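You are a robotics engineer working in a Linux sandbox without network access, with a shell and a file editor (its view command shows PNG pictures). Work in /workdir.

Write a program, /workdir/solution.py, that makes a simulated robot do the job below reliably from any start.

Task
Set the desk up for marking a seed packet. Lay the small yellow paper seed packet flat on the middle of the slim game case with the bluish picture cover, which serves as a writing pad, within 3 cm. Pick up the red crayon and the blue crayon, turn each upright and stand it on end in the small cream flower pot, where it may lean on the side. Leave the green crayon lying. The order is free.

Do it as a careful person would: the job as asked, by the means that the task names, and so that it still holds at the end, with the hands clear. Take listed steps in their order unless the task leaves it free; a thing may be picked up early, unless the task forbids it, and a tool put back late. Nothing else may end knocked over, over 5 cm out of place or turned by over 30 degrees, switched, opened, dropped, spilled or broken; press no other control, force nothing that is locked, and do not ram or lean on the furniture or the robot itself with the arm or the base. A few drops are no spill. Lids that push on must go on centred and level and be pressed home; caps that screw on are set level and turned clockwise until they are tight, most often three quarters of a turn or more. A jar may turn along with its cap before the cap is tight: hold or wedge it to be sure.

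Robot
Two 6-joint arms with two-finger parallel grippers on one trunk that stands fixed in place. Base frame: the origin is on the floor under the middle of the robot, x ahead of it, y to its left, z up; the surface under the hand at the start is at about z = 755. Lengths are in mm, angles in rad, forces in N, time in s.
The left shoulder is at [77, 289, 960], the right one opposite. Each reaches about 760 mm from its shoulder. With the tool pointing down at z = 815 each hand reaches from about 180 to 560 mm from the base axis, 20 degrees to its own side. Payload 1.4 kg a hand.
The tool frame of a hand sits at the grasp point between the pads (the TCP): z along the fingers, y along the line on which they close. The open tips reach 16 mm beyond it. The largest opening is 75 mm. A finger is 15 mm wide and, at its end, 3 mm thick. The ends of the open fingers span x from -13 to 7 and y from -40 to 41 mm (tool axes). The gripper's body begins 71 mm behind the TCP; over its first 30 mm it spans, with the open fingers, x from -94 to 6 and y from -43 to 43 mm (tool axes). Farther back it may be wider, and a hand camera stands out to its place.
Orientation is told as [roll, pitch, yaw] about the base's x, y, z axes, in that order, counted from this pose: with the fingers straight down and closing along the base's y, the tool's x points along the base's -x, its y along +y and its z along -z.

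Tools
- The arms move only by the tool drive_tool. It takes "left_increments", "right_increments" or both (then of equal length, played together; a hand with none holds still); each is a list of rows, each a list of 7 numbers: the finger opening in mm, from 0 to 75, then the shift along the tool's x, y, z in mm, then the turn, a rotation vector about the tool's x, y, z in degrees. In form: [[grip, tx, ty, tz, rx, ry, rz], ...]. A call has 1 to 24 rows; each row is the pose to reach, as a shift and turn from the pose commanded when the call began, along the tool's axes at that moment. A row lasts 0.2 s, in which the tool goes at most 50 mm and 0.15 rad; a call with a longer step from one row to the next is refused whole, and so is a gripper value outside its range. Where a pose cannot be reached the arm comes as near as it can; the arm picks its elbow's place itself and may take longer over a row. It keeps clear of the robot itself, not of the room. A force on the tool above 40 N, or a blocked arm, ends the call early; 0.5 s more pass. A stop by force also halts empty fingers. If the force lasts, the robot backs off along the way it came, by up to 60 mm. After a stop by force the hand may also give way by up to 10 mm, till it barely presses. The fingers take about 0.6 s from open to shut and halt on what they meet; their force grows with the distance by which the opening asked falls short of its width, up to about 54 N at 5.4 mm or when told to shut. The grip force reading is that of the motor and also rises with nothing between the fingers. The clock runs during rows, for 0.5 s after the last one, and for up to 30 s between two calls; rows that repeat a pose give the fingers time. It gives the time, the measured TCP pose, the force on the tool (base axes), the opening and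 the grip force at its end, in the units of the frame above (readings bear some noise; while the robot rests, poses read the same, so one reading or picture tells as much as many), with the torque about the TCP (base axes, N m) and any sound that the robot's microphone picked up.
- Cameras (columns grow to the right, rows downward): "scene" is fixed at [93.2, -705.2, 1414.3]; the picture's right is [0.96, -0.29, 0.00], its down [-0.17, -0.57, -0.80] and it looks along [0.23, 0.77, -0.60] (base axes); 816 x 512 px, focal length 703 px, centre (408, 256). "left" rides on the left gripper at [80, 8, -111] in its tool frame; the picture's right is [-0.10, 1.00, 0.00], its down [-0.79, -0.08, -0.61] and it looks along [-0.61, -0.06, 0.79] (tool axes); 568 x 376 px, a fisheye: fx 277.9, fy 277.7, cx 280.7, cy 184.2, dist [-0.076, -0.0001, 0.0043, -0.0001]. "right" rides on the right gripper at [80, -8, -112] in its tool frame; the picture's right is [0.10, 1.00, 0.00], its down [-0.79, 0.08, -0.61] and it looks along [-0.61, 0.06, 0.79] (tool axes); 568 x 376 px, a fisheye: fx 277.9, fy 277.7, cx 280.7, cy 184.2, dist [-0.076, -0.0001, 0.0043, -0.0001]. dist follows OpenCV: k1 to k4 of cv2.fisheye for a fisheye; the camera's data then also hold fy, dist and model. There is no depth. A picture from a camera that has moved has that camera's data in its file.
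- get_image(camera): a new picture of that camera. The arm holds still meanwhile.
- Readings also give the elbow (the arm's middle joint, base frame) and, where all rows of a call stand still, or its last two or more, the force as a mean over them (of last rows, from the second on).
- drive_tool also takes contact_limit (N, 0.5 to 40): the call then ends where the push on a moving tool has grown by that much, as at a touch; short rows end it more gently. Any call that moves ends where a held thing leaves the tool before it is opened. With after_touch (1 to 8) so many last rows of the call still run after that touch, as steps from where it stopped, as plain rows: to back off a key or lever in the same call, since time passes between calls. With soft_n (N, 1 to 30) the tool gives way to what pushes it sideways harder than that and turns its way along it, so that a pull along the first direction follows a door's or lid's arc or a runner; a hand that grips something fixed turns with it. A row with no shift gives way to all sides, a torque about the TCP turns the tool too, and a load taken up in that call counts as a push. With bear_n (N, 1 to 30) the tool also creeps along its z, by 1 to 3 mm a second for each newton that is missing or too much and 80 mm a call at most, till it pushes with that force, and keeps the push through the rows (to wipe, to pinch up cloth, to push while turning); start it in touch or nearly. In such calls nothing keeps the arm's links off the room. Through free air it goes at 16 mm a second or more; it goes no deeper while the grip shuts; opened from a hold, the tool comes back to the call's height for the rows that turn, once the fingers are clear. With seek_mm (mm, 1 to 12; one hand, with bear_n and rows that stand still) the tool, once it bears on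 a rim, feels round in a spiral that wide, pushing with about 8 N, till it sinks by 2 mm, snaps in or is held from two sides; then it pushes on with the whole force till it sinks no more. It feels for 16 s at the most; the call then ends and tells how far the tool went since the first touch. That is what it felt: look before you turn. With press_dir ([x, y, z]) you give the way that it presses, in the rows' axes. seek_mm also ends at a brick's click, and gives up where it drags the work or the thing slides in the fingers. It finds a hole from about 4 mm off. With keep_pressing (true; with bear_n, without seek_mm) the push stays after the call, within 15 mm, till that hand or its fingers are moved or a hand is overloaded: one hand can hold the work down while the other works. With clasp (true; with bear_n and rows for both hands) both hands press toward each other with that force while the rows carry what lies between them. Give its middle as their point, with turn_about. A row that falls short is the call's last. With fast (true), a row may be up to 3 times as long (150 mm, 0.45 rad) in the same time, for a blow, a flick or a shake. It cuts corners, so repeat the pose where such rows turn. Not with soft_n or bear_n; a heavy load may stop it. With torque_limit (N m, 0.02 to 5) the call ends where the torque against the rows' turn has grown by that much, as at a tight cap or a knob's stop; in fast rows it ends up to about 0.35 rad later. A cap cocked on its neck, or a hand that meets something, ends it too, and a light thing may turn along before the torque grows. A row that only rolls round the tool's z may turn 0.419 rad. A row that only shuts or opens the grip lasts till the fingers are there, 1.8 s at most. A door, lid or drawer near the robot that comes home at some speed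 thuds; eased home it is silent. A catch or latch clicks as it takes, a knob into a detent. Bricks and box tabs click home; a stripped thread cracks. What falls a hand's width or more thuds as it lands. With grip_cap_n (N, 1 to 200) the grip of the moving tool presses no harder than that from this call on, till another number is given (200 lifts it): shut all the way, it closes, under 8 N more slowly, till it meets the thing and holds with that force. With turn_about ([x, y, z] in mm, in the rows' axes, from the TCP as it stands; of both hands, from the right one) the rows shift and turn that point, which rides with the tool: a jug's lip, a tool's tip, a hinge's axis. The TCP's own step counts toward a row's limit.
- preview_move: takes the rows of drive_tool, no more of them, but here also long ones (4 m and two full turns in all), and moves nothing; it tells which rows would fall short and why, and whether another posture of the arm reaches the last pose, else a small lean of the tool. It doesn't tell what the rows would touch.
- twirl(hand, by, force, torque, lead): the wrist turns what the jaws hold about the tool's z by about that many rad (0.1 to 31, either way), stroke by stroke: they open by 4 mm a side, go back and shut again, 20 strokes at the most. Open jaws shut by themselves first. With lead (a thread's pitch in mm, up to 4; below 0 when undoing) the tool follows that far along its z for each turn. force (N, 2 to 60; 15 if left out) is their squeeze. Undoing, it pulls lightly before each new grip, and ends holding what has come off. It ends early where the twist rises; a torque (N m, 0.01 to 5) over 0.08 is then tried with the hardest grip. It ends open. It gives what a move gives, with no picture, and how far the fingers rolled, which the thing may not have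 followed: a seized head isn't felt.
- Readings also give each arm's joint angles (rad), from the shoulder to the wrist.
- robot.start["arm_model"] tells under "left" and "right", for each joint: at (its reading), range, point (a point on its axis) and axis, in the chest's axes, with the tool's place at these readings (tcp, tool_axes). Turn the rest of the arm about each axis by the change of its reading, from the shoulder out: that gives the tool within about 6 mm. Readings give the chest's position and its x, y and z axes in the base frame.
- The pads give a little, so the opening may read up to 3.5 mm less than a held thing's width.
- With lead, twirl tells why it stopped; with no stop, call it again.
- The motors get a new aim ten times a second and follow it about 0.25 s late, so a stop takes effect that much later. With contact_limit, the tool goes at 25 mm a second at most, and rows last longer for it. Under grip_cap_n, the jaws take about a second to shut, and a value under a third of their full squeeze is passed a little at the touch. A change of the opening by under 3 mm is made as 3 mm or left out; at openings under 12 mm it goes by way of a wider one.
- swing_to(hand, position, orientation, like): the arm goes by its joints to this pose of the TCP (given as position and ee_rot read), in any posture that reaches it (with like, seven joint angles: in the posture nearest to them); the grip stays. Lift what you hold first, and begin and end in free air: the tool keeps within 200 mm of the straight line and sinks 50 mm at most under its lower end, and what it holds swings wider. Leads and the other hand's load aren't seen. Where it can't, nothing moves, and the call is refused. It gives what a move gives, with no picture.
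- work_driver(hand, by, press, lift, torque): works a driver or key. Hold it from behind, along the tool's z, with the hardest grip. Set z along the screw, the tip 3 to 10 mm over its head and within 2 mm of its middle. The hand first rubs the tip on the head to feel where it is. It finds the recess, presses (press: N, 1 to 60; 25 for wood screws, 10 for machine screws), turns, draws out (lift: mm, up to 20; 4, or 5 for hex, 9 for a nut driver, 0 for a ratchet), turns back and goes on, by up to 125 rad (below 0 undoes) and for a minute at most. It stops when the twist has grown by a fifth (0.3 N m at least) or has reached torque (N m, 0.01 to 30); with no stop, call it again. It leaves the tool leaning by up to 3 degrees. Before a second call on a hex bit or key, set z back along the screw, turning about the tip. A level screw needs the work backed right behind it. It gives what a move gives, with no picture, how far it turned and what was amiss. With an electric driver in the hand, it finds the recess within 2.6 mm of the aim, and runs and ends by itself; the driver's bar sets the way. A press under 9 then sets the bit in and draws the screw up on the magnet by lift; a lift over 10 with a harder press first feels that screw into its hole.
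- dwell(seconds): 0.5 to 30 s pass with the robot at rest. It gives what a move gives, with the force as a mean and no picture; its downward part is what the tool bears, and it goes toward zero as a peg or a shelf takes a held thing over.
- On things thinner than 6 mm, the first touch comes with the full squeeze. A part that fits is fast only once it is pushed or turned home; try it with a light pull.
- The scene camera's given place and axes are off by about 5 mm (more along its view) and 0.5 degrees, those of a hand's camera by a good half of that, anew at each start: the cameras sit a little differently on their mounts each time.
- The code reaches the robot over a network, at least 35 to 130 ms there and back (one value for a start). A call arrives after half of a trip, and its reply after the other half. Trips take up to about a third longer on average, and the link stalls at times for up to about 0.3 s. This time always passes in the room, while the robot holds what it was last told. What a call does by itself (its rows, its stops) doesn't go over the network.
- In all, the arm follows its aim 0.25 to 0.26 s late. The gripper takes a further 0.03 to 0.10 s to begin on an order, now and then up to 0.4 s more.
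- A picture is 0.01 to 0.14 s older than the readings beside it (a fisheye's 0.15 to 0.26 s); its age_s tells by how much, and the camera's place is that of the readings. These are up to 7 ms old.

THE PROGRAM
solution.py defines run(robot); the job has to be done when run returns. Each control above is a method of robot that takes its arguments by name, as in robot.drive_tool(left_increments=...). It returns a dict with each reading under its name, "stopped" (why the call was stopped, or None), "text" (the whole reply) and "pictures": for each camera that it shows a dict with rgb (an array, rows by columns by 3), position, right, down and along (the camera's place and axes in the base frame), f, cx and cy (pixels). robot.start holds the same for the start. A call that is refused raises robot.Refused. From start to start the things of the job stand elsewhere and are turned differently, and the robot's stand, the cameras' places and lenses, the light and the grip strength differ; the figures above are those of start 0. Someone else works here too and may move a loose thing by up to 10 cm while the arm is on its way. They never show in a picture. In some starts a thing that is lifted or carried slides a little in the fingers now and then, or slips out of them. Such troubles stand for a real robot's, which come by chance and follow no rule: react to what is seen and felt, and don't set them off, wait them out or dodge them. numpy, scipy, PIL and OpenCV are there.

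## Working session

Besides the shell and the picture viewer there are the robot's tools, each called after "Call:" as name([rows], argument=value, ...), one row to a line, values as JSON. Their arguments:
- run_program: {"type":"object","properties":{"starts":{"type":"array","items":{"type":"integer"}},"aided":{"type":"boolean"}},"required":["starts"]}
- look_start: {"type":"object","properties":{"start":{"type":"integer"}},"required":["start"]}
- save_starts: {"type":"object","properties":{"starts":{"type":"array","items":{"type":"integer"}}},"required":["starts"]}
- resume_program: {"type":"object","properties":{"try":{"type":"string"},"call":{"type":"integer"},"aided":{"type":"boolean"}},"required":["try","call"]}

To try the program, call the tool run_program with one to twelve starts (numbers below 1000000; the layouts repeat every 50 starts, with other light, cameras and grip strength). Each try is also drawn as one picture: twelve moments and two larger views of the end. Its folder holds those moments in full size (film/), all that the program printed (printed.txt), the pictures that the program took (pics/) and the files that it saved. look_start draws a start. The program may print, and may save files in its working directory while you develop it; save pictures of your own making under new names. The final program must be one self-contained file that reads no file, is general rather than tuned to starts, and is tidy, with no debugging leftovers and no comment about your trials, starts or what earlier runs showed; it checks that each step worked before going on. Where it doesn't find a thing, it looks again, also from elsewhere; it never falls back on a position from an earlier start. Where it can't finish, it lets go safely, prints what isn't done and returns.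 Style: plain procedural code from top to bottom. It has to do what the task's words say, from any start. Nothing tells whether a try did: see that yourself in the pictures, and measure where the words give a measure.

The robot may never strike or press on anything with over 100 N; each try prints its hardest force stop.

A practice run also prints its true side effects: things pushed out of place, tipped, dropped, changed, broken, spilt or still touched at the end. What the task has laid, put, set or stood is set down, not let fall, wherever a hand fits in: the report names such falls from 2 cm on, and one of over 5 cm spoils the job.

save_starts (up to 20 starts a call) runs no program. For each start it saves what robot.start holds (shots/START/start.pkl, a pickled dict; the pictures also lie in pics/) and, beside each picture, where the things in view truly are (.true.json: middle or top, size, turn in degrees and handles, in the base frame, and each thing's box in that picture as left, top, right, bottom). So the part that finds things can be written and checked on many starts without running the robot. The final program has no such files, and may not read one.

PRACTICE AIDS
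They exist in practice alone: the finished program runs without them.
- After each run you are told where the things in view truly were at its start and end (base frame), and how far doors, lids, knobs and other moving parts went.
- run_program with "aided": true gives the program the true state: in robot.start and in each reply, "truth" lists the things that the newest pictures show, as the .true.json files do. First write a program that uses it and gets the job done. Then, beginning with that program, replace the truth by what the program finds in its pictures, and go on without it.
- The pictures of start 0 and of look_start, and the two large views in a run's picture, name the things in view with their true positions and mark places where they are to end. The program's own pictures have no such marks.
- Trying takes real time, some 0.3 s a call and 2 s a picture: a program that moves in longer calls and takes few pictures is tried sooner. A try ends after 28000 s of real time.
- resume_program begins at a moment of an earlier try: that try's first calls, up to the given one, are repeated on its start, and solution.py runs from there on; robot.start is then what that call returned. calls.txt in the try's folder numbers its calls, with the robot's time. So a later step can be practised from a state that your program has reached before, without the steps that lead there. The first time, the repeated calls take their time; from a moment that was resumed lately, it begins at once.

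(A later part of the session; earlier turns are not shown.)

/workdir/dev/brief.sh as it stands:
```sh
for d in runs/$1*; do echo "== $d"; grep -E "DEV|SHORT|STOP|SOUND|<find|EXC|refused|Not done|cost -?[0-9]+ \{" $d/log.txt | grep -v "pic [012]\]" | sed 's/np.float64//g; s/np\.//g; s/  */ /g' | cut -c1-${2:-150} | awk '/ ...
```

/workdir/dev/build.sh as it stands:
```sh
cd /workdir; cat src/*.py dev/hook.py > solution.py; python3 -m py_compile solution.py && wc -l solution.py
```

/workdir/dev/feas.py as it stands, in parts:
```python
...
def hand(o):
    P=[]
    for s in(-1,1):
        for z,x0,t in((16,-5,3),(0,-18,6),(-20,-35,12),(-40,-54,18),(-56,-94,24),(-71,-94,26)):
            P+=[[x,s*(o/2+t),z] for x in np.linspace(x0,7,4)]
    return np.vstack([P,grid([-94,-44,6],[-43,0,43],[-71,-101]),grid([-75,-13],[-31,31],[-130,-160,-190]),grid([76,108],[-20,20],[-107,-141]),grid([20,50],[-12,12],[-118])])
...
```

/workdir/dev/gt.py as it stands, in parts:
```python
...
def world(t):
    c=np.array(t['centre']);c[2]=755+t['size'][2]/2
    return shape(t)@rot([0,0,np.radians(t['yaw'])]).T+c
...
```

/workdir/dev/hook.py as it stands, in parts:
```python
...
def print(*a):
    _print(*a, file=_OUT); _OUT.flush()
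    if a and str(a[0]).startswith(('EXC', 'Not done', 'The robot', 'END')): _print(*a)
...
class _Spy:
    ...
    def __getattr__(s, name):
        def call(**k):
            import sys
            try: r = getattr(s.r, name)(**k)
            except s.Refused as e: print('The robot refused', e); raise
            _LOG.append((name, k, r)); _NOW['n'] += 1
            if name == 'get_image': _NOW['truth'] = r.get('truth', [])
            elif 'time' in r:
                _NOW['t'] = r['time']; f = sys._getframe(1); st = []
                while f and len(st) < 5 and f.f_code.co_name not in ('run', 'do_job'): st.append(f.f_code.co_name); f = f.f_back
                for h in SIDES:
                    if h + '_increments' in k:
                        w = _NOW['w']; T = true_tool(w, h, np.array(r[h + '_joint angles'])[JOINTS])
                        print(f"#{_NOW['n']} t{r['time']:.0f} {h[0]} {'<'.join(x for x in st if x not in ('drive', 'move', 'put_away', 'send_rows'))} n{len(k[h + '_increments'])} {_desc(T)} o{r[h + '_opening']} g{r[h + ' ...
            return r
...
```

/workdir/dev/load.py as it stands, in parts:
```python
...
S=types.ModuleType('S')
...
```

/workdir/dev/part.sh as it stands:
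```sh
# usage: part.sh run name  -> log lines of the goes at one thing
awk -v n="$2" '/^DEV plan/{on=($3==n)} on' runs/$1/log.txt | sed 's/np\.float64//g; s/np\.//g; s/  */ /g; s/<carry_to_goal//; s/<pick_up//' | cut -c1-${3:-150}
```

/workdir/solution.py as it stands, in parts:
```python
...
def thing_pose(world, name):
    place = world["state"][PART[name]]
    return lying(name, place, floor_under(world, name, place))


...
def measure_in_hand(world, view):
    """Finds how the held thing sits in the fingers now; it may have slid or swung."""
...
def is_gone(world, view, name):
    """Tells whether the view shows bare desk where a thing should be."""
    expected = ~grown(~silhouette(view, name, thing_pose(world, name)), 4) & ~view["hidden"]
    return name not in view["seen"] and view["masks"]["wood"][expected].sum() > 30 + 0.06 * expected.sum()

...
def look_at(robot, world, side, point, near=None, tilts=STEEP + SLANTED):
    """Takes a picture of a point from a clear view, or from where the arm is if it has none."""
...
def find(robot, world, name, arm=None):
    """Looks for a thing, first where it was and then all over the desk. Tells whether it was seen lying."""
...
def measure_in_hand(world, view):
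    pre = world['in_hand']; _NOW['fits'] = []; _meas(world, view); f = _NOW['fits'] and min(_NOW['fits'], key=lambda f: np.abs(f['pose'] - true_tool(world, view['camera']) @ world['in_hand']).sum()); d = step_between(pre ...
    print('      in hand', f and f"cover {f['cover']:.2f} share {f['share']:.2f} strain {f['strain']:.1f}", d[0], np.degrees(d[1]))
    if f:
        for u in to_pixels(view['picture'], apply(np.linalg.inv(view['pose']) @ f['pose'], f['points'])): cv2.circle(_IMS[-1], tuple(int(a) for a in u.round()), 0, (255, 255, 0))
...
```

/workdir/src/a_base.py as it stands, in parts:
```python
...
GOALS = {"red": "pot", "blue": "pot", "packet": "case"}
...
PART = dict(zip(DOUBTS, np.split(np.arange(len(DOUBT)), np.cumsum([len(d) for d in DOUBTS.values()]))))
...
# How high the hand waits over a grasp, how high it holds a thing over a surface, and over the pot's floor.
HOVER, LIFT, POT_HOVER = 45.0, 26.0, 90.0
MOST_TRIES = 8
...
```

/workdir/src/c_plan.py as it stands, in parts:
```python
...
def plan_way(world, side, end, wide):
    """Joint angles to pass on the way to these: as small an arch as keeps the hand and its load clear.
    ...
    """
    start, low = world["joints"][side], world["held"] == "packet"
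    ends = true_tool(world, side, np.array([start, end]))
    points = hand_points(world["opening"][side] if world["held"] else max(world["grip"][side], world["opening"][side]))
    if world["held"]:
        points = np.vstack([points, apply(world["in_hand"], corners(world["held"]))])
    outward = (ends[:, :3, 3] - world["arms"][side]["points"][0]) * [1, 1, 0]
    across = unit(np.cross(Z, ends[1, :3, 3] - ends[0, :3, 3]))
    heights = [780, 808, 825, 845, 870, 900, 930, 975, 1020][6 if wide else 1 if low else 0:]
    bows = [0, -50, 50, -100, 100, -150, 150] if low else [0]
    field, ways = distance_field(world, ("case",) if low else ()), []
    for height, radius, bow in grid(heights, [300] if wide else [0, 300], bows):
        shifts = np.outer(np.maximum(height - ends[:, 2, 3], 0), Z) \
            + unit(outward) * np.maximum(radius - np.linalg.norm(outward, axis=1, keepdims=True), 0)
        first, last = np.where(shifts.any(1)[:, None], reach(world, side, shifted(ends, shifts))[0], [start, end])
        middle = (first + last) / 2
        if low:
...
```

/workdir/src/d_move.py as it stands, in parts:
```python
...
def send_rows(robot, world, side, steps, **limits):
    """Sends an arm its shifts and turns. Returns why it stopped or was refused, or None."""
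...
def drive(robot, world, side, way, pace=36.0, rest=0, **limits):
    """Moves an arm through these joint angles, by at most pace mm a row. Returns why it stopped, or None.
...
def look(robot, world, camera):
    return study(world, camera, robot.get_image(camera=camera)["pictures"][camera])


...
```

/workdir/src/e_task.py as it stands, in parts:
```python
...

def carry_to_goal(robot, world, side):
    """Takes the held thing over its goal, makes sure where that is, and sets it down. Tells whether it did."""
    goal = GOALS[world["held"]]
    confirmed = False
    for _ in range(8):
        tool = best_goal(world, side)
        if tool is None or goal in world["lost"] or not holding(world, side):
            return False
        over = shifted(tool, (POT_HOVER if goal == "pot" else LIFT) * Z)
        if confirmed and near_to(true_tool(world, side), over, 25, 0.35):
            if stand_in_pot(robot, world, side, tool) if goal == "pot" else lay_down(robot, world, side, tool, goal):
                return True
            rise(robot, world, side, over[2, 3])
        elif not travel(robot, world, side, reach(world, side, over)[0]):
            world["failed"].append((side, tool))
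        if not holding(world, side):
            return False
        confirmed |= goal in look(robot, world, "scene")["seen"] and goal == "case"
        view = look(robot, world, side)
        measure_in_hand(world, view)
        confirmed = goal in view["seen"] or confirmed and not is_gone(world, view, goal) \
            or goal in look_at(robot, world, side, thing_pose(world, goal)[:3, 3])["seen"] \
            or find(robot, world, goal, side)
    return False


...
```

```bash
cd /workdir; sh dev/part.sh 017_start79 packet 130 | grep -v "TRUTH crayon" | grep -v approach | head -16; echo; sh dev/part.sh 017_start84 packet 130 | grep -v "TRUTH crayon" | grep -v approach | sed -n 12,45p; grep -h "TRUTH seed" runs/017_start84/log.txt | sed 's/np.float64//g'
```

```text
DEV plan packet right True 4.7
#50 t75 l travel<park<make_room n17 [ 242.3 443.9 1000.2] h-40 t7 l-0.4 o21.6 g0.0 F[3.7, 1.0, 2.2] 
#51 t79 r travel<come_over n17 [ 262.3 -216. 818.4] h103 t34 l0.2 o62.5 g0.1 F[3.4, 1.0, 0.5] 
 [pic 16] r pot0.48 red0.64 pac0.94 cost 10 [-4.2 2.7 1.2 -0.5 -1.1 -0.2]
 [pic 17] r pot0.36 red0.36 pac0.85 cost 7 [ 0. 0.2 -0. -0. -0.2 0.1]
#58 t85 r touch_down<touch_down<close_on n8 [ 265.6 -211.7 774.8] h103 t35 l-0.4 o62.5 g0.2 F[0.5, -1.7, 3.1] 
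DEV touch above 2.7 aside -0.9
#59 t90 r set_grip<close_on n2 [ 262.3 -212.3 773.8] h103 t35 l0.5 o0.0 g0.1 F[-1.0, 0.2, 0.9] 
#60 t91 r set_grip<let_go n2 [ 263.1 -212.1 774. ] h103 t35 l0.3 o62.3 g0.1 F[-0.5, 0.3, 0.7] 
#61 t93 r rise n5 [ 260.3 -212.8 812.1] h103 t35 l0.9 o62.3 g0.0 F[-0.5, -1.0, -2.1] 
 [pic 18] r red0.55 pac0.97 cost 2 [-1.2 0. 0.1 -0.3 -0.2 0.3]
 TRUTH seed packet (272.0, -183.0, 757.0) 111.0 0
DEV plan packet right True 1.0
#88 t129 r travel<come_over n11 [ 272.9 -191.2 820.5] h112 t30 l-0.7 o62.3 g0.0 F[3.0, 1.2, -1.5] 
 [pic 26] r pot0.63 pac0.93 cost 7 [-1.1 1.7 0.7 -0.1 -0.5 -0.5]
 [pic 27] r pot0.47 pac0.91 cost 5 [-0.9 0. -0.3 -0. -0.2 0.1]

 [pic 12] r pot0.85 red0.93 gre0.42 pac0.79 cost 1 {'packet'} [ 0.2 -0.4 -0.3 0.1 -0.1 0.1]
 TRUTH seed packet (271.0, -19.0, 757.0) -75.0 0
DEV plan packet right True 1.8
#67 t118 r travel<come_over n24 [317. -14.4 846.8] h77 t34 l17.2 o62.2 g0.0 F[2.3, 1.7, -2.2] 
#68 t120 r travel<come_over n7 [277.4 -19.7 820.7] h104 t40 l-0.2 o62.2 g0.1 F[0.3, -1.2, 2.5] 
 [pic 21] r pot0.68 blu0.81 gre0.35 pac1.03 cost 5 [ 1.3 -2.2 -1.5 0. 0.5 -0.1]
 [pic 22] r pot0.55 blu0.76 pac1.00 cost 10 [-0.4 -0.4 -0.3 -0.1 0.1 0.1]
#75 t126 r touch_down<touch_down<close_on n8 [273.3 -21.2 769.6] h105 t40 l0.0 o62.2 g0.1 F[0.4, -1.9, 5.6] 
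DEV touch above -2.1 aside 1.1
#76 t128 r set_grip<close_on n2 [274.3 -20.5 769.7] h105 t40 l-0.2 o44.5 g5.1 F[-0.6, 0.0, 3.3] 
#77 t129 r rise n3 [268.7 -24.9 783.4] h105 t39 l1.2 o44.5 g5.9 F[0.7, -0.6, -3.4] 
#78 t130 r rise n3 [274.4 -20.2 795.8] h105 t40 l0.0 o44.5 g5.8 F[0.9, 0.2, -1.6] 
 [pic 23] r pot0.59 blu0.73 gre0.56 cost 7 [ 0. 0.1 0. 0. -0. -0. ]
 TRUTH seed packet (271.0, -19.0, 782.0) -75.0 0
 in hand cover 0.79 share 0.93 strain 0.5 [-0.7 -0.9 0.3] [-0.3 -0.4 -0.3]
#80 t135 r travel n14 [607.6 -24. 830.2] h40 t47 l-2.3 o24.5 g0.0 F[-3.5, -2.3, 0.5] STOP stopped in row 12 (right hand): the held
#81 t136 r set_grip<let_go<free_hand n2 [607.2 -24.2 829.9] h40 t47 l-2.2 o61.5 g0.1 F[-0.7, -0.3, 0.4] 
#82 t138 r rise<free_hand n5 [606.3 -24.7 862.7] h40 t46 l-2.0 o61.5 g0.1 F[1.0, 0.2, -1.9] 
#83 t139 r rise<free_hand n2 [606.7 -24.8 874.5] h40 t46 l-2.2 o61.5 g0.0 F[-1.5, 0.3, -3.1] 
DEV plan packet right True 1.2
#111 t185 l travel<park<make_room n17 [ 241.1 440.8 1002.1] h-41 t6 l0.9 o22.3 g0.1 F[2.3, 0.5, 1.3] 
#112 t190 r travel<come_over n19 [547.9 -26.4 834.1] h49 t45 l-0.5 o61.5 g0.0 F[-4.3, -2.6, 1.2] 
 [pic 31] r pot0.72 gre0.52 pac0.83 cas0.69 cost 2 [ 0.9 -0.8 -0.2 0.1 -0.1 0. ]
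 [pic 32] r pot0.75 gre0.43 pac0.87 cas0.56 cost 3 [-1.3 2.4 0.2 -0.3 -0.1 -0.3]
#119 t196 r touch_down<touch_down<close_on n8 [559.7 -23.8 782.4] h50 t46 l-0.4 o61.5 g0.0 F[-4.2, -1.8, 3.2] 
DEV touch above -2.9 aside -1.9
#120 t198 r set_grip<close_on n2 [561. -24.4 782.9] h50 t47 l-0.5 o44.5 g6.1 F[-3.4, -0.6, 3.7] 
#121 t200 r rise n3 [553.6 -27.9 784.8] h50 t44 l0.6 o44.5 g6.2 F[-0.5, 0.5, -2.9] 
#122 t201 r rise n3 [557.7 -25.6 805.6] h50 t46 l-0.3 o44.5 g5.7 F[0.4, 0.7, -2.5] 
 [pic 33] r pot0.54 gre0.39 cas0.33 cost 3 [-0.4 0.4 -1.5 -0.1 0.1 0.2]
 TRUTH seed packet (556.0, -22.0, 793.0) -130.0 1
 TRUTH game case (646.0, -23.0, 762.0) 14.0 0
 in hand cover 0.75 share 0.67 strain 0.6 [-2.3 -0.7 0.9] [ 0.4 -0.1 -0.5]
#124 t203 r travel n7 [649.2 -25.9 829.2] h16 t47 l0.8 o44.5 g5.9 F[-7.9, -3.8, 0.9] 
      TRUTH seed packet (219.0, -22.0, 757.0) -76.0 0
      TRUTH seed packet (271.0, -19.0, 757.0) -75.0 0
      TRUTH seed packet (271.0, -19.0, 782.0) -75.0 0
      TRUTH seed packet (557.0, -20.0, 771.0) -130.0 0
      TRUTH seed packet (556.0, -22.0, 793.0) -130.0 1
      TRUTH seed packet (651.0, -25.0, 817.0) -164.0 4
      TRUTH seed packet (647.0, -24.0, 792.0) -164.0 2
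      TRUTH seed packet (651.0, -18.0, 771.0) -164.0 0
```

```bash
cd /workdir; python3 - <<'E'
def rep(p,a,b):
    s=open(p).read(); assert s.count(a)==1,(p,a,s.count(a)); open(p,'w').write(s.replace(a,b))
A,B,C,D,T='src/a_base.py','src/b_see.py','src/c_plan.py','src/d_move.py','src/e_task.py'
rep(A,"45.0, 26.0, 90.0","45.0, 22.0, 90.0")
rep(C,"[780, 808, 825, 845, 870, 900, 930, 975, 1020][6 if wide","[780, 802, 815, 830, 850, 875, 900, 930, 975, 1020][7 if wide")
rep(T,'''    goal = GOALS[world["held"]]
    confirmed = False
''','''    goal, confirmed = GOALS[world["held"]], False
    look(robot, world, "scene")
''')
E
cat > dev/trouble.py <<'E'

# ======== injected troubles (practice only)
_best, _travel, _DONE = best_goal, travel, set()
def best_goal(world, side):
    g = GOALS[world['held']]
    if g not in _DONE:
        _DONE.add(g); a = world['state'][0] * 1e4
        world['state'][PART[g][:2]] += 85 * np.array([np.cos(a), np.sin(a)]); print('DEV inject shift', g, round(a % 6.28, 1))
    return _best(world, side)
def travel(robot, world, side, joints):
    import sys
    if world['held'] in ('red', 'blue') and world['potted'] and 'drop' not in _DONE and sys._getframe(1).f_code.co_name == 'carry_to_goal':
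        _DONE.add('drop'); way = plan_way(world, side, joints, False)
        drive(robot, world, side, way[:2]); print('DEV inject drop')
        world['grip'][side] = 20; send_rows(robot, world, side, np.zeros((1, 6)))
        world['grip'][side] = 0; send_rows(robot, world, side, np.zeros((1, 6)))
        return False
    return _travel(robot, world, side, joints)
E
cat src/*.py dev/hook.py dev/trouble.py > solution.py; sed -i 's/<touch_down//' /dev/null; sed -i "s/if x not in ('drive', 'move', 'put_away', 'send_rows'))/if x not in ('drive', 'move', 'put_away', 'send_rows'))/" dev/hook.py
```

```text
sed: couldn't edit /dev/null: not a regular file
```

Call:
run_program(starts=[64,70,74,80], aided=true)

```text
start 64: the program ran to its end; ended at 154 s after 112 calls; force stops 0; side effects: none; picture: runs/018_start64/film.png
truly, at the start (base frame, mm): seed packet middle [285.0, -200.0, 757.0], turned 81.0 degrees; game case middle [565.0, -129.0, 762.0], turned 92.0 degrees; crayon middle [350.0, -32.0, 759.0], turned 10.0 degrees; old pot top [517.0, 113.0, 759.0], turned -62.0 degrees; crayon middle [386.0, 42.0, 759.0], turned -83.0 degrees; blank photo card middle [300.0, -270.0, 755.0], turned -90.0 degrees; crayon middle [323.0, 180.0, 759.0], turned 180.0 degrees; blank photo card middle [300.0, -360.0, 755.0], turned -90.0 degrees; flower pot middle [517.0, 113.0, 787.0], turned -62.0 degrees; photo printer power button middle [610.0, -265.0, 822.0], slid to -0.0 (shut 0.0, open 2.0); small sponge middle [240.0, 370.0, 771.0]; photo printer middle [595.0, -350.0, 787.0], turned -90.0 degrees
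truly, at the end (base frame, mm): seed packet middle [573.0, -125.0, 771.0], turned 0.0 degrees; game case middle [565.0, -129.0, 762.0], turned 92.0 degrees; crayon middle [534.0, 126.0, 794.0], turned 34.0 degrees; old pot top [517.0, 116.0, 759.0], turned -57.0 degrees; crayon middle [516.0, 140.0, 796.0], turned 99.0 degrees; small sponge middle [240.0, 370.0, 771.0]; blank photo card middle [300.0, -360.0, 755.0], turned -90.0 degrees; blank photo card middle [300.0, -270.0, 755.0], turned -90.0 degrees; expired card middle [300.0, -610.0, 755.0], turned -90.0 degrees; expired card middle [300.0, -700.0, 755.0], turned -82.0 degrees; crayon middle [323.0, 180.0, 759.0], turned 180.0 degrees; photo printer print button middle [610.0, -435.0, 822.0], slid to -0.0 (shut 0.0, open 2.0); expired card middle [300.0, -790.0, 755.0], turned -74.0 degrees; desk lamp middle [561.0, 630.0, 983.0], turned -90.0 degrees; photo printer power button middle [610.0, -265.0, 822.0], slid to -0.0 (shut 0.0, open 2.0)
truly, parts that move: photo printer power button slides from 0 (shut) to 2 (open) mm: -0 at the start, -0 to -0 on the way, -0 at the end; photo printer print button slides from 0 (shut) to 2 (open) mm: -0 at the start, -0 to -0 on the way, -0 at the end; printer ribbon lid turns from 0 (shut) to 100 (open) degrees: -0 at the start, -0 to -0 on the way, -0 at the end; desk lamp switch slides from 0 (shut) to 2 (open) mm: -0 at the start, -0 to -0 on the way, -0 at the end
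END {'red': 1, 'blue': 2, 'packet': 1} failed 1 cpu 11

start 70: the program ran to its end; ended at 221 s after 165 calls; force stops 0; side effects: none; picture: runs/018_start70/film.png
truly, at the start (base frame, mm): seed packet middle [316.0, 71.0, 757.0], turned -172.0 degrees; game case middle [516.0, -14.0, 762.0], turned -78.0 degrees; crayon middle [390.0, 58.0, 759.0], turned -98.0 degrees; crayon middle [418.0, 177.0, 759.0], turned -56.0 degrees; blank photo card middle [350.0, -170.0, 755.0], turned -90.0 degrees; crayon middle [372.0, 280.0, 759.0], turned -180.0 degrees; blank photo card middle [350.0, -260.0, 755.0], turned -90.0 degrees; small sponge middle [290.0, 470.0, 771.0]; flower pot middle [611.0, 178.0, 787.0], turned -52.0 degrees; photo printer power button middle [660.0, -165.0, 822.0], slid to -0.0 (shut 0.0, open 2.0)
truly, at the end (base frame, mm): seed packet middle [524.0, -14.0, 771.0], turned -150.0 degrees; game case middle [520.0, -18.0, 762.0], turned -78.0 degrees; crayon middle [622.0, 158.0, 795.0], turned -62.0 degrees; old pot top [611.0, 178.0, 759.0], turned -52.0 degrees; crayon middle [632.0, 183.0, 795.0], turned 15.0 degrees; small sponge middle [290.0, 470.0, 771.0]; expired card middle [350.0, -510.0, 755.0], turned -90.0 degrees; crayon middle [372.0, 280.0, 759.0], turned -180.0 degrees; expired card middle [350.0, -600.0, 755.0], turned -82.0 degrees; blank photo card middle [350.0, -260.0, 755.0], turned -90.0 degrees; expired card middle [350.0, -690.0, 755.0], turned -74.0 degrees; blank photo card middle [350.0, -170.0, 755.0], turned -90.0 degrees; photos drawer middle [430.0, -570.0, 613.0], slid to 0.0 (shut 0.0, open 351.0)
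truly, parts that move: photo printer power button slides from 0 (shut) to 2 (open) mm: -0 at the start, -0 to -0 on the way, -0 at the end; printer ribbon lid turns from 0 (shut) to 100 (open) degrees: -0 at the start, -0 to -0 on the way, -0 at the end; photo printer print button slides from 0 (shut) to 2 (open) mm: -0 at the start, -0 to -0 on the way, -0 at the end; photos drawer slides from 0 (shut) to 351 (open) mm: 0 at the start, 0 to 0 on the way, 0 at the end
END {'red': 1, 'blue': 3, 'packet': 2} failed 1 cpu 16

start 74: the program ran to its end; ended at 168 s after 125 calls; force stops 0; side effects: none; picture: runs/018_start74/film.png
truly, at the start (base frame, mm): seed packet middle [360.0, -121.0, 757.0], turned -58.0 degrees; game case middle [607.0, -49.0, 762.0], turned 69.0 degrees; crayon middle [358.0, 75.0, 759.0], turned -70.0 degrees; old pot top [486.0, 133.0, 759.0], turned -73.0 degrees; crayon middle [252.0, 152.0, 759.0], turned -61.0 degrees; crayon middle [322.0, 230.0, 759.0], turned -180.0 degrees; flower pot middle [486.0, 133.0, 787.0], turned -73.0 degrees; blank photo card middle [300.0, -220.0, 755.0], turned -90.0 degrees; small sponge middle [240.0, 420.0, 771.0]; blank photo card middle [300.0, -310.0, 755.0], turned -90.0 degrees; photo printer power button middle [610.0, -215.0, 822.0], slid to -0.0 (shut 0.0, open 2.0)
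truly, at the end (base frame, mm): seed packet middle [616.0, -52.0, 771.0], turned 0.0 degrees; game case middle [611.0, -55.0, 762.0], turned 69.0 degrees; crayon middle [500.0, 148.0, 795.0], turned 43.0 degrees; old pot top [486.0, 132.0, 759.0], turned -75.0 degrees; crayon middle [507.0, 123.0, 795.0], turned -32.0 degrees; small sponge middle [240.0, 420.0, 771.0]; expired card middle [300.0, -560.0, 755.0], turned -90.0 degrees; blank photo card middle [300.0, -310.0, 755.0], turned -90.0 degrees; crayon middle [322.0, 230.0, 759.0], turned -180.0 degrees; expired card middle [300.0, -650.0, 755.0], turned -82.0 degrees; blank photo card middle [300.0, -220.0, 755.0], turned -90.0 degrees; expired card middle [300.0, -740.0, 755.0], turned -74.0 degrees; photo printer print button middle [610.0, -385.0, 822.0], slid to -0.0 (shut 0.0, open 2.0); flower pot middle [486.0, 132.0, 787.0], turned -75.0 degrees
truly, parts that move: photo printer power button slides from 0 (shut) to 2 (open) mm: -0 at the start, -0 to -0 on the way, -0 at the end; photo printer print button slides from 0 (shut) to 2 (open) mm: -0 at the start, -0 to -0 on the way, -0 at the end; shredder switch slides from 0 (shut) to 14 (open) mm: 0 at the start, 0 to 0 on the way, 0 at the end; photos drawer slides from 0 (shut) to 351 (open) mm: 0 at the start, 0 to 0 on the way, 0 at the end; printer ribbon lid turns from 0 (shut) to 100 (open) degrees: -0 at the start, -0 to -0 on the way, -0 at the end
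END {'red': 1, 'blue': 2, 'packet': 2} failed 2 cpu 12

start 80: the program ran to its end; ended at 191 s after 139 calls; force stops 0; side effects: none; picture: runs/018_start80/film.png
truly, at the start (base frame, mm): seed packet middle [333.0, -101.0, 757.0], turned -151.0 degrees; game case middle [519.0, 12.0, 762.0], turned -73.0 degrees; crayon middle [248.0, 64.0, 759.0], turned -58.0 degrees; old pot top [550.0, 193.0, 759.0], turned -147.0 degrees; crayon middle [376.0, 124.0, 759.0], turned 104.0 degrees; crayon middle [323.0, 280.0, 759.0], turned 180.0 degrees; blank photo card middle [300.0, -170.0, 755.0], turned -90.0 degrees; flower pot middle [550.0, 193.0, 787.0], turned -147.0 degrees; blank photo card middle [300.0, -260.0, 755.0], turned -90.0 degrees; small sponge middle [240.0, 470.0, 771.0]; photo printer power button middle [610.0, -165.0, 822.0], slid to -0.0 (shut 0.0, open 2.0); photo printer middle [595.0, -250.0, 787.0], turned -90.0 degrees; photo printer print button middle [610.0, -335.0, 822.0], slid to -0.0 (shut 0.0, open 2.0); printer ribbon lid middle [674.0, -250.0, 831.0], turned to -0.0 degrees (shut 0.0, open 100.0); used ribbon cartridge middle [672.0, -250.0, 810.0], turned -90.0 degrees
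truly, at the end (base frame, mm): seed packet middle [520.0, 14.0, 771.0], turned -29.0 degrees; game case middle [519.0, 10.0, 762.0], turned -73.0 degrees; crayon middle [565.0, 209.0, 795.0], turned 44.0 degrees; old pot top [550.0, 193.0, 759.0], turned -147.0 degrees; crayon middle [566.0, 179.0, 795.0], turned -45.0 degrees; small sponge middle [240.0, 470.0, 771.0]; expired card middle [300.0, -510.0, 755.0], turned -90.0 degrees; crayon middle [323.0, 280.0, 759.0], turned 180.0 degrees; expired card middle [300.0, -600.0, 755.0], turned -82.0 degrees; blank photo card middle [300.0, -260.0, 755.0], turned -90.0 degrees; expired card middle [300.0, -690.0, 755.0], turned -74.0 degrees; blank photo card middle [300.0, -170.0, 755.0], turned -90.0 degrees; photo printer print button middle [610.0, -335.0, 822.0], slid to -0.0 (shut 0.0, open 2.0); shredder middle [630.0, -610.0, 875.0], turned -90.0 degrees; photos drawer middle [380.0, -570.0, 613.0], slid to 0.0 (shut 0.0, open 351.0); flower pot middle [550.0, 193.0, 787.0], turned -147.0 degrees
truly, parts that move: photo printer power button slides from 0 (shut) to 2 (open) mm: -0 at the start, -0 to -0 on the way, -0 at the end; photo printer print button slides from 0 (shut) to 2 (open) mm: -0 at the start, -0 to -0 on the way, -0 at the end; printer ribbon lid turns from 0 (shut) to 100 (open) degrees: -0 at the start, -0 to -0 on the way, -0 at the end; photos drawer slides from 0 (shut) to 351 (open) mm: 0 at the start, 0 to 0 on the way, 0 at the end
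END {'red': 1, 'blue': 3, 'packet': 1} failed 1 cpu 15
```

```bash
cd /workdir; sh dev/build.sh; sh dev/brief.sh 018 110; for d in runs/018*; do echo $d $(grep "TRUTH seed" $d/log.txt | sed 's/np.float64//g' | awk '{printf "%s ", $6}'); done
```

```text
1325 solution.py
== runs/018_start64
red right True 0.9 | touch 2.1 /-0.2
DEV inject shift pot 1.3
 [pic 10] r pot0.90 cost 1 {'pot'} [-2.2 -1.3 -4.7 -0.1 0.8 0. ] | pot 1.8 
blue left True 0.8 | touch 0.8 /0.0
DEV inject drop
packet right True 0.3 | touch 2.1 /-1.4
DEV inject shift case 5.5
 [pic 23] s pot0.92 blu0.74X gre1.08 cas0.96 cost -0 {'case'}  | lay -2.6 
 [pic 29] r pot0.89 blu1.05 pac1.05 cas1.02 cost 3 {'blue'} [-0.4 -0.2 1.2 0.1 -0. 0.2]
blue right True 1.0 | touch 1.4 /0.2 | pot 0.2 
== runs/018_start70
red left True 0.3 | touch -2.1 /4.0
DEV inject shift pot 4.1
 [pic 8] s pot1.09 blu0.98 gre1.09 pac1.00 cas0.72 cost 3 {'pot'}  | pot 1.0 
blue left True 0.1 | touch 3.0 /2.3
DEV inject drop
packet left True 0.4 | touch -1.3 /-1.9
DEV inject shift case 5.7
 [pic 23] l cas0.71 cost 0 {'case'} [-2.7 0.2 -0.5 -0.6 0.1 -0.1] | lay -1.6 
 [pic 26] l pot0.85 blu0.91 gre0.46 pac0.37 cost 3 {'blue'} [-5.5 -6.3 2.3 -1.3 0.9 0.3]
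blue left False 5.7 | touch -0.1 /-0.3 | lay -2.0 
packet right True 0.3 | touch -0.9 /0.3 | lay -0.3 
blue left True 0.0 | touch 0.9 /-2.0 | pot -2.5 
== runs/018_start74
red right True 0.1 | touch 1.3 /-0.5
DEV inject shift pot 5.6
 [pic 8] s pot0.90 blu0.34 gre0.34 pac0.97 cas1.02 cost -3 {'pot'}  | pot -2.1 
blue left True 0.0 | touch -3.1 /0.6
DEV inject drop
packet right True 0.8 | touch 0.3 /0.9
DEV inject shift case 1.6
#66 t92 r travel<travel<carry_to_goal n18 [469.6 -16.4 827.8] h-18 t27 l2.5 o16.8 g0.0 F[4.1, 3.9, -0.5] STOP 
 [pic 22] s pot0.62 blu1.04 gre0.92 pac1.11 cas0.98 cost -0 {'case', 'blue', 'packet'} 
blue right True 0.9 | touch 0.2 /3.9 | pot 0.2 
packet right True 0.8 | touch -0.5 /-1.6 | lay 0.1 
 [pic 38] r pac1.05 cas0.58 cost 2 {'case'} [-0. 0.1 -0.9 0.1 -0.1 -0.1]
== runs/018_start80
red left True 0.1 | touch 0.6 /-0.2
DEV inject shift pot 0.6
 [pic 8] s pot1.02 blu0.97 gre1.00 pac0.83 cas0.93 cost 1 {'pot'}  | pot -0.9 
blue left True 1.2 | touch -1.1 /2.1
DEV inject drop
packet right True 1.4 | touch -1.4 /-1.0
 [pic 22] s pot0.99 blu0.89 gre1.07 cas0.55 cost 2 {'blue'} 
DEV inject shift case 1.8
 [pic 23] s pot1.00 blu0.85 gre1.07 cas0.56 cost 29 {'case'}  | lay -2.0 
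blue left False 2.1 | touch -0.2 /-0.5 | lay 0.5 
blue left True 0.1 | touch -0.2 /0.3 | pot -1.3 
runs/018_start64 757.0) 774.0) 810.0) 782.0) 788.0) 771.0)
runs/018_start70 757.0) 779.0) 780.0) 757.0) 780.0) 808.0) 791.0) 771.0)
runs/018_start74 757.0) 780.0) 757.0) 779.0) 808.0) 791.0) 771.0)
runs/018_start80 757.0) 773.0) 815.0) 778.0) 803.0) 795.0) 771.0)
```

```bash
cd /workdir; for s in 64 74 70; do sh dev/part.sh 018_start$s packet 110 | grep -E "travel<travel|approach<lay|touch_down<lay|rise n|TRUTH seed|DEV lay"| sed 's/travel<//g' | tail -12; echo; done
python3 - <<'E'
import pickle,sys,numpy as np
sys.path.insert(0,'dev')
from load import *
for s in (64,74):
    L=pickle.load(open(f'runs/018_start{s}/log.pkl','rb')); prev=None
    for n,k,r in L[1:]:
        if n!='drive_tool': continue
        side='left' if 'left_increments' in k else 'right'; rows=np.array(k[side+'_increments'])
        if prev is not None and len(rows)>6 and abs(rows[-1,1:4]).max()>60 and 43<r[side+'_opening']<46:
            R=S.Rotation.from_euler('xyz',prev[side+'_ee_rot']).as_matrix()@S.DOWN
            print(s,'commanded dz',(rows[:,1:4]@R.T)[:,2].round(0),'read',prev[side+'_position'],r[side+'_position'])
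        prev=r
E
```

```text
 TRUTH seed packet (278.0, -203.0, 774.0) 81.0 1
#67 t97 r travel n19 [ 628.3 -189.1 827.6] h-14 t34 l0.1 o44.2 g8.3 F[-7.4, -1.4, -0.2] 
 TRUTH seed packet (626.0, -181.0, 810.0) -14.0 9
#70 t99 r travel n4 [ 565.5 -139.3 800.7] h-1 t24 l-1.0 o44.2 g8.6 F[-1.2, -0.4, -1.8] 
 TRUTH seed packet (562.0, -136.0, 782.0) -1.0 1
#73 t101 r approach<lay_down n1 [ 566.6 -135.1 806.9] h0 t25 l-0.5 o44.2 g8.8 F[11.7, 4.5, -3.2] 
 TRUTH seed packet (564.0, -132.0, 788.0) 0.0 0
#75 t102 r approach<lay_down n1 [ 567.5 -133.7 804.6] h1 t26 l-0.1 o44.2 g7.9 F[7.1, 2.5, -1.3] 
#76 t105 r touch_down<touch_down<lay_down n12 [ 573.5 -130.4 788.1] h1 t27 l0.6 o44.2 g8.2 F[-1.4, -0.8, 3.2] 
DEV lay above -2.6 
 TRUTH seed packet (573.0, -125.0, 771.0) 0.0 0
#81 t111 r look_at n4 [ 510.6 -123.4 899.8] h0 t26 l1.1 o62.4 g0.1 F[5.1, 2.3, 0.1] 

#109 t143 r travel n7 [602.1 -46.1 821.2] h0 t40 l0.4 o44.3 g10.7 F[-7.7, -4.5, 0.1] 
 TRUTH seed packet (604.0, -47.0, 808.0) -1.0 1
#112 t145 r approach<lay_down n2 [605.4 -47.7 805.4] h1 t40 l-0.1 o44.3 g10.7 F[-6.1, -3.3, 0.7] 
 TRUTH seed packet (606.0, -48.0, 791.0) 0.0 1
#114 t146 r approach<lay_down n1 [607.4 -48.3 797.4] h1 t41 l0.2 o44.3 g10.6 F[-3.8, -1.9, 0.5] 
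#115 t149 r touch_down<touch_down<lay_down n12 [611.8 -46. 786. ] h1 t42 l0.7 o44.3 g10.6 F[-1.1, -0.5, 3.5] 
DEV lay above 0.1 
 TRUTH seed packet (616.0, -52.0, 771.0) 0.0 0
#120 t155 r look_at n4 [524.3 -48.2 878.4] h1 t40 l0.5 o62.3 g0.0 F[6.8, 3.8, -0.2] 
#122 t159 r park n17 [ 234.2 -438.7 1002.5] h40 t6 l-0.6 o62.3 g0.0 F[3.1, 0.3, 1.0] 
#123 t163 l look_at n18 [439.7 110.2 927. ] h-140 t-20 l0.2 o26.0 g0.0 F[-5.5, 4.4, -0.9] 
#125 t168 l park n18 [ 242.5 436. 1000.4] h-41 t5 l0.8 o26.0 g0.1 F[2.9, 1.1, 2.3] 

#115 t151 r rise n3 [319.8 59.8 772.6] h61 t23 l0.1 o44.2 g12.5 F[0.4, -0.1, -2.5] 
#116 t152 r rise n3 [325.2 67.5 795. ] h61 t26 l-0.1 o44.2 g13.1 F[2.3, 4.5, -3.4] 
 TRUTH seed packet (332.0, 68.0, 780.0) -119.0 1
#119 t155 r travel n7 [512. -12.8 820. ] h30 t26 l0.8 o44.2 g12.5 F[-4.3, -2.0, -0.5] 
 TRUTH seed packet (521.0, -13.0, 808.0) -150.0 2
#122 t156 r approach<lay_down n2 [511.6 -14.3 803.9] h30 t24 l0.3 o44.2 g12.2 F[-4.5, -3.8, 0.7] 
 TRUTH seed packet (518.0, -16.0, 791.0) -150.0 1
#124 t157 r approach<lay_down n1 [510. -13.4 792.6] h30 t24 l-0.0 o44.2 g12.6 F[-10.1, -7.9, 0.1] 
#125 t160 r touch_down<touch_down<lay_down n12 [514.5 -10.9 784.8] h30 t24 l-0.1 o44.2 g12.3 F[0.6, 0.3, 4.3] 
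DEV lay above -0.3 
 TRUTH seed packet (524.0, -14.0, 771.0) -150.0 0
#130 t166 r look_at n4 [454.8 -24.3 900.5] h21 t26 l0.4 o62.2 g0.0 F[4.5, 3.2, 0.2] 

64 commanded dz [13. 24. 26. 27. 28. 28. 27. 27. 25. 24. 24. 24. 24. 24. 24. 24. 24. 24. 24.] read [279.1, -203.5, 787.8] [626.3, -182.6, 823.5]
74 commanded dz [ 9. 10. 12. 13. 14. 16. 16.] read [430.4, -40.1, 791.7] [605.1, -50.1, 821.5]
```

```bash
cd /workdir; python3 - <<'E'
def rep(p,a,b):
    s=open(p).read(); assert s.count(a)==1,(p,a,s.count(a)); open(p,'w').write(s.replace(a,b))
T='src/e_task.py'
rep(T,'''        confirmed |= goal in look(robot, world, "scene")["seen"] and goal == "case"
        view = look(robot, world, side)
        measure_in_hand(world, view)
        confirmed = goal in view["seen"] or confirmed and not is_gone(world, view, goal) \\
            or goal in look_at(robot, world, side, thing_pose(world, goal)[:3, 3])["seen"] \\
            or find(robot, world, goal, side)
    return False
''','''        confirmed = confirm_goal(robot, world, side, confirmed)
    return False
''')
rep(T,'''def carry_to_goal(robot''','''def confirm_goal(robot, world, side, confirmed):
    """Looks at the held thing and at its goal. Tells whether the goal's place is known well enough.

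    For the wide case the scene camera will do; the narrow pot has to be seen from the hand.
    """
    goal = GOALS[world["held"]]
    from_afar = goal in look(robot, world, "scene")["seen"] and goal == "case"
    view = look(robot, world, side)
    measure_in_hand(world, view)
    if goal in view["seen"] or ((confirmed or from_afar) and not is_gone(world, view, goal)):
        return True
    view = look_at(robot, world, side, thing_pose(world, goal)[:3, 3])
    return goal in view["seen"] or find(robot, world, goal, side)


def carry_to_goal(robot''')
E
cat src/*.py > solution.py; cp solution.py final_a.py; python3 -c "import ast;ast.parse(open('solution.py').read())"; grep -n -i -E "dev|debug|truth|open\(|pickle|print" solution.py; awk 'length>120' solution.py; wc -l solution.py; tail -48 solution.py
```

```text
568:def footprint(world, name, margin):
608:        world["heights"][footprint(world, name, 14)] = 0
643:        heights[footprint(world, name, 1.5)] = top + 22 * bool(name == "pot" and world["potted"])
1259:        print("Not done:", "the seed packet isn't on the middle of the game case." if name == "packet"
1260 solution.py
        return
    cost, side, grasp, direct = plan_pick(world, name)
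    if name == "packet" and cost > 5 and gap_to_robot(thing_pose(world, name)[:3, 3]) < 90:
        slide_cost, *slide = plan_slide(world)
        if slide_cost < cost - 2:
            slide_out(robot, world, *slide)
            return
    if np.isinf(cost):
        world["lost"].add(name)
        return
    if not pick_up(robot, world, name, side, grasp):
        return
    if direct and carry_to_goal(robot, world, side):
        (check_case if name == "packet" else check_pot)(robot, world, side)
    elif holding(world, side):
        lay_aside(robot, world, side)
    free_hand(robot, world, side)


def left_to_do(world):
    return [name for name in GOALS if not (world["laid"] if name == "packet" else name in world["potted"])]


def do_job(robot, world):
    for camera in ("scene", *SIDES):
        study(world, camera, robot.start["pictures"][camera])
    for side in SIDES:
        park(robot, world, side)
    look(robot, world, "scene")
    while left_to_do(world):
        name = min(left_to_do(world), key=world["tries"].get)
        if world["tries"][name] == MOST_TRIES:
            return
        world["tries"][name] += 1
        put_away(robot, world, name)
        if not left_to_do(world):
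            other = "pot" if name == "packet" else "case"
            (check_pot if other == "pot" else check_case)(robot, world, nearer_arm(world["state"][PART[other]]))


def run(robot):
    world = new_world(robot.start)
    do_job(robot, world)
    for side in SIDES:
        park(robot, world, side)
    for name in left_to_do(world):
        print("Not done:", "the seed packet isn't on the middle of the game case." if name == "packet"
              else f"the {name} crayon doesn't stand in the flower pot.")
```

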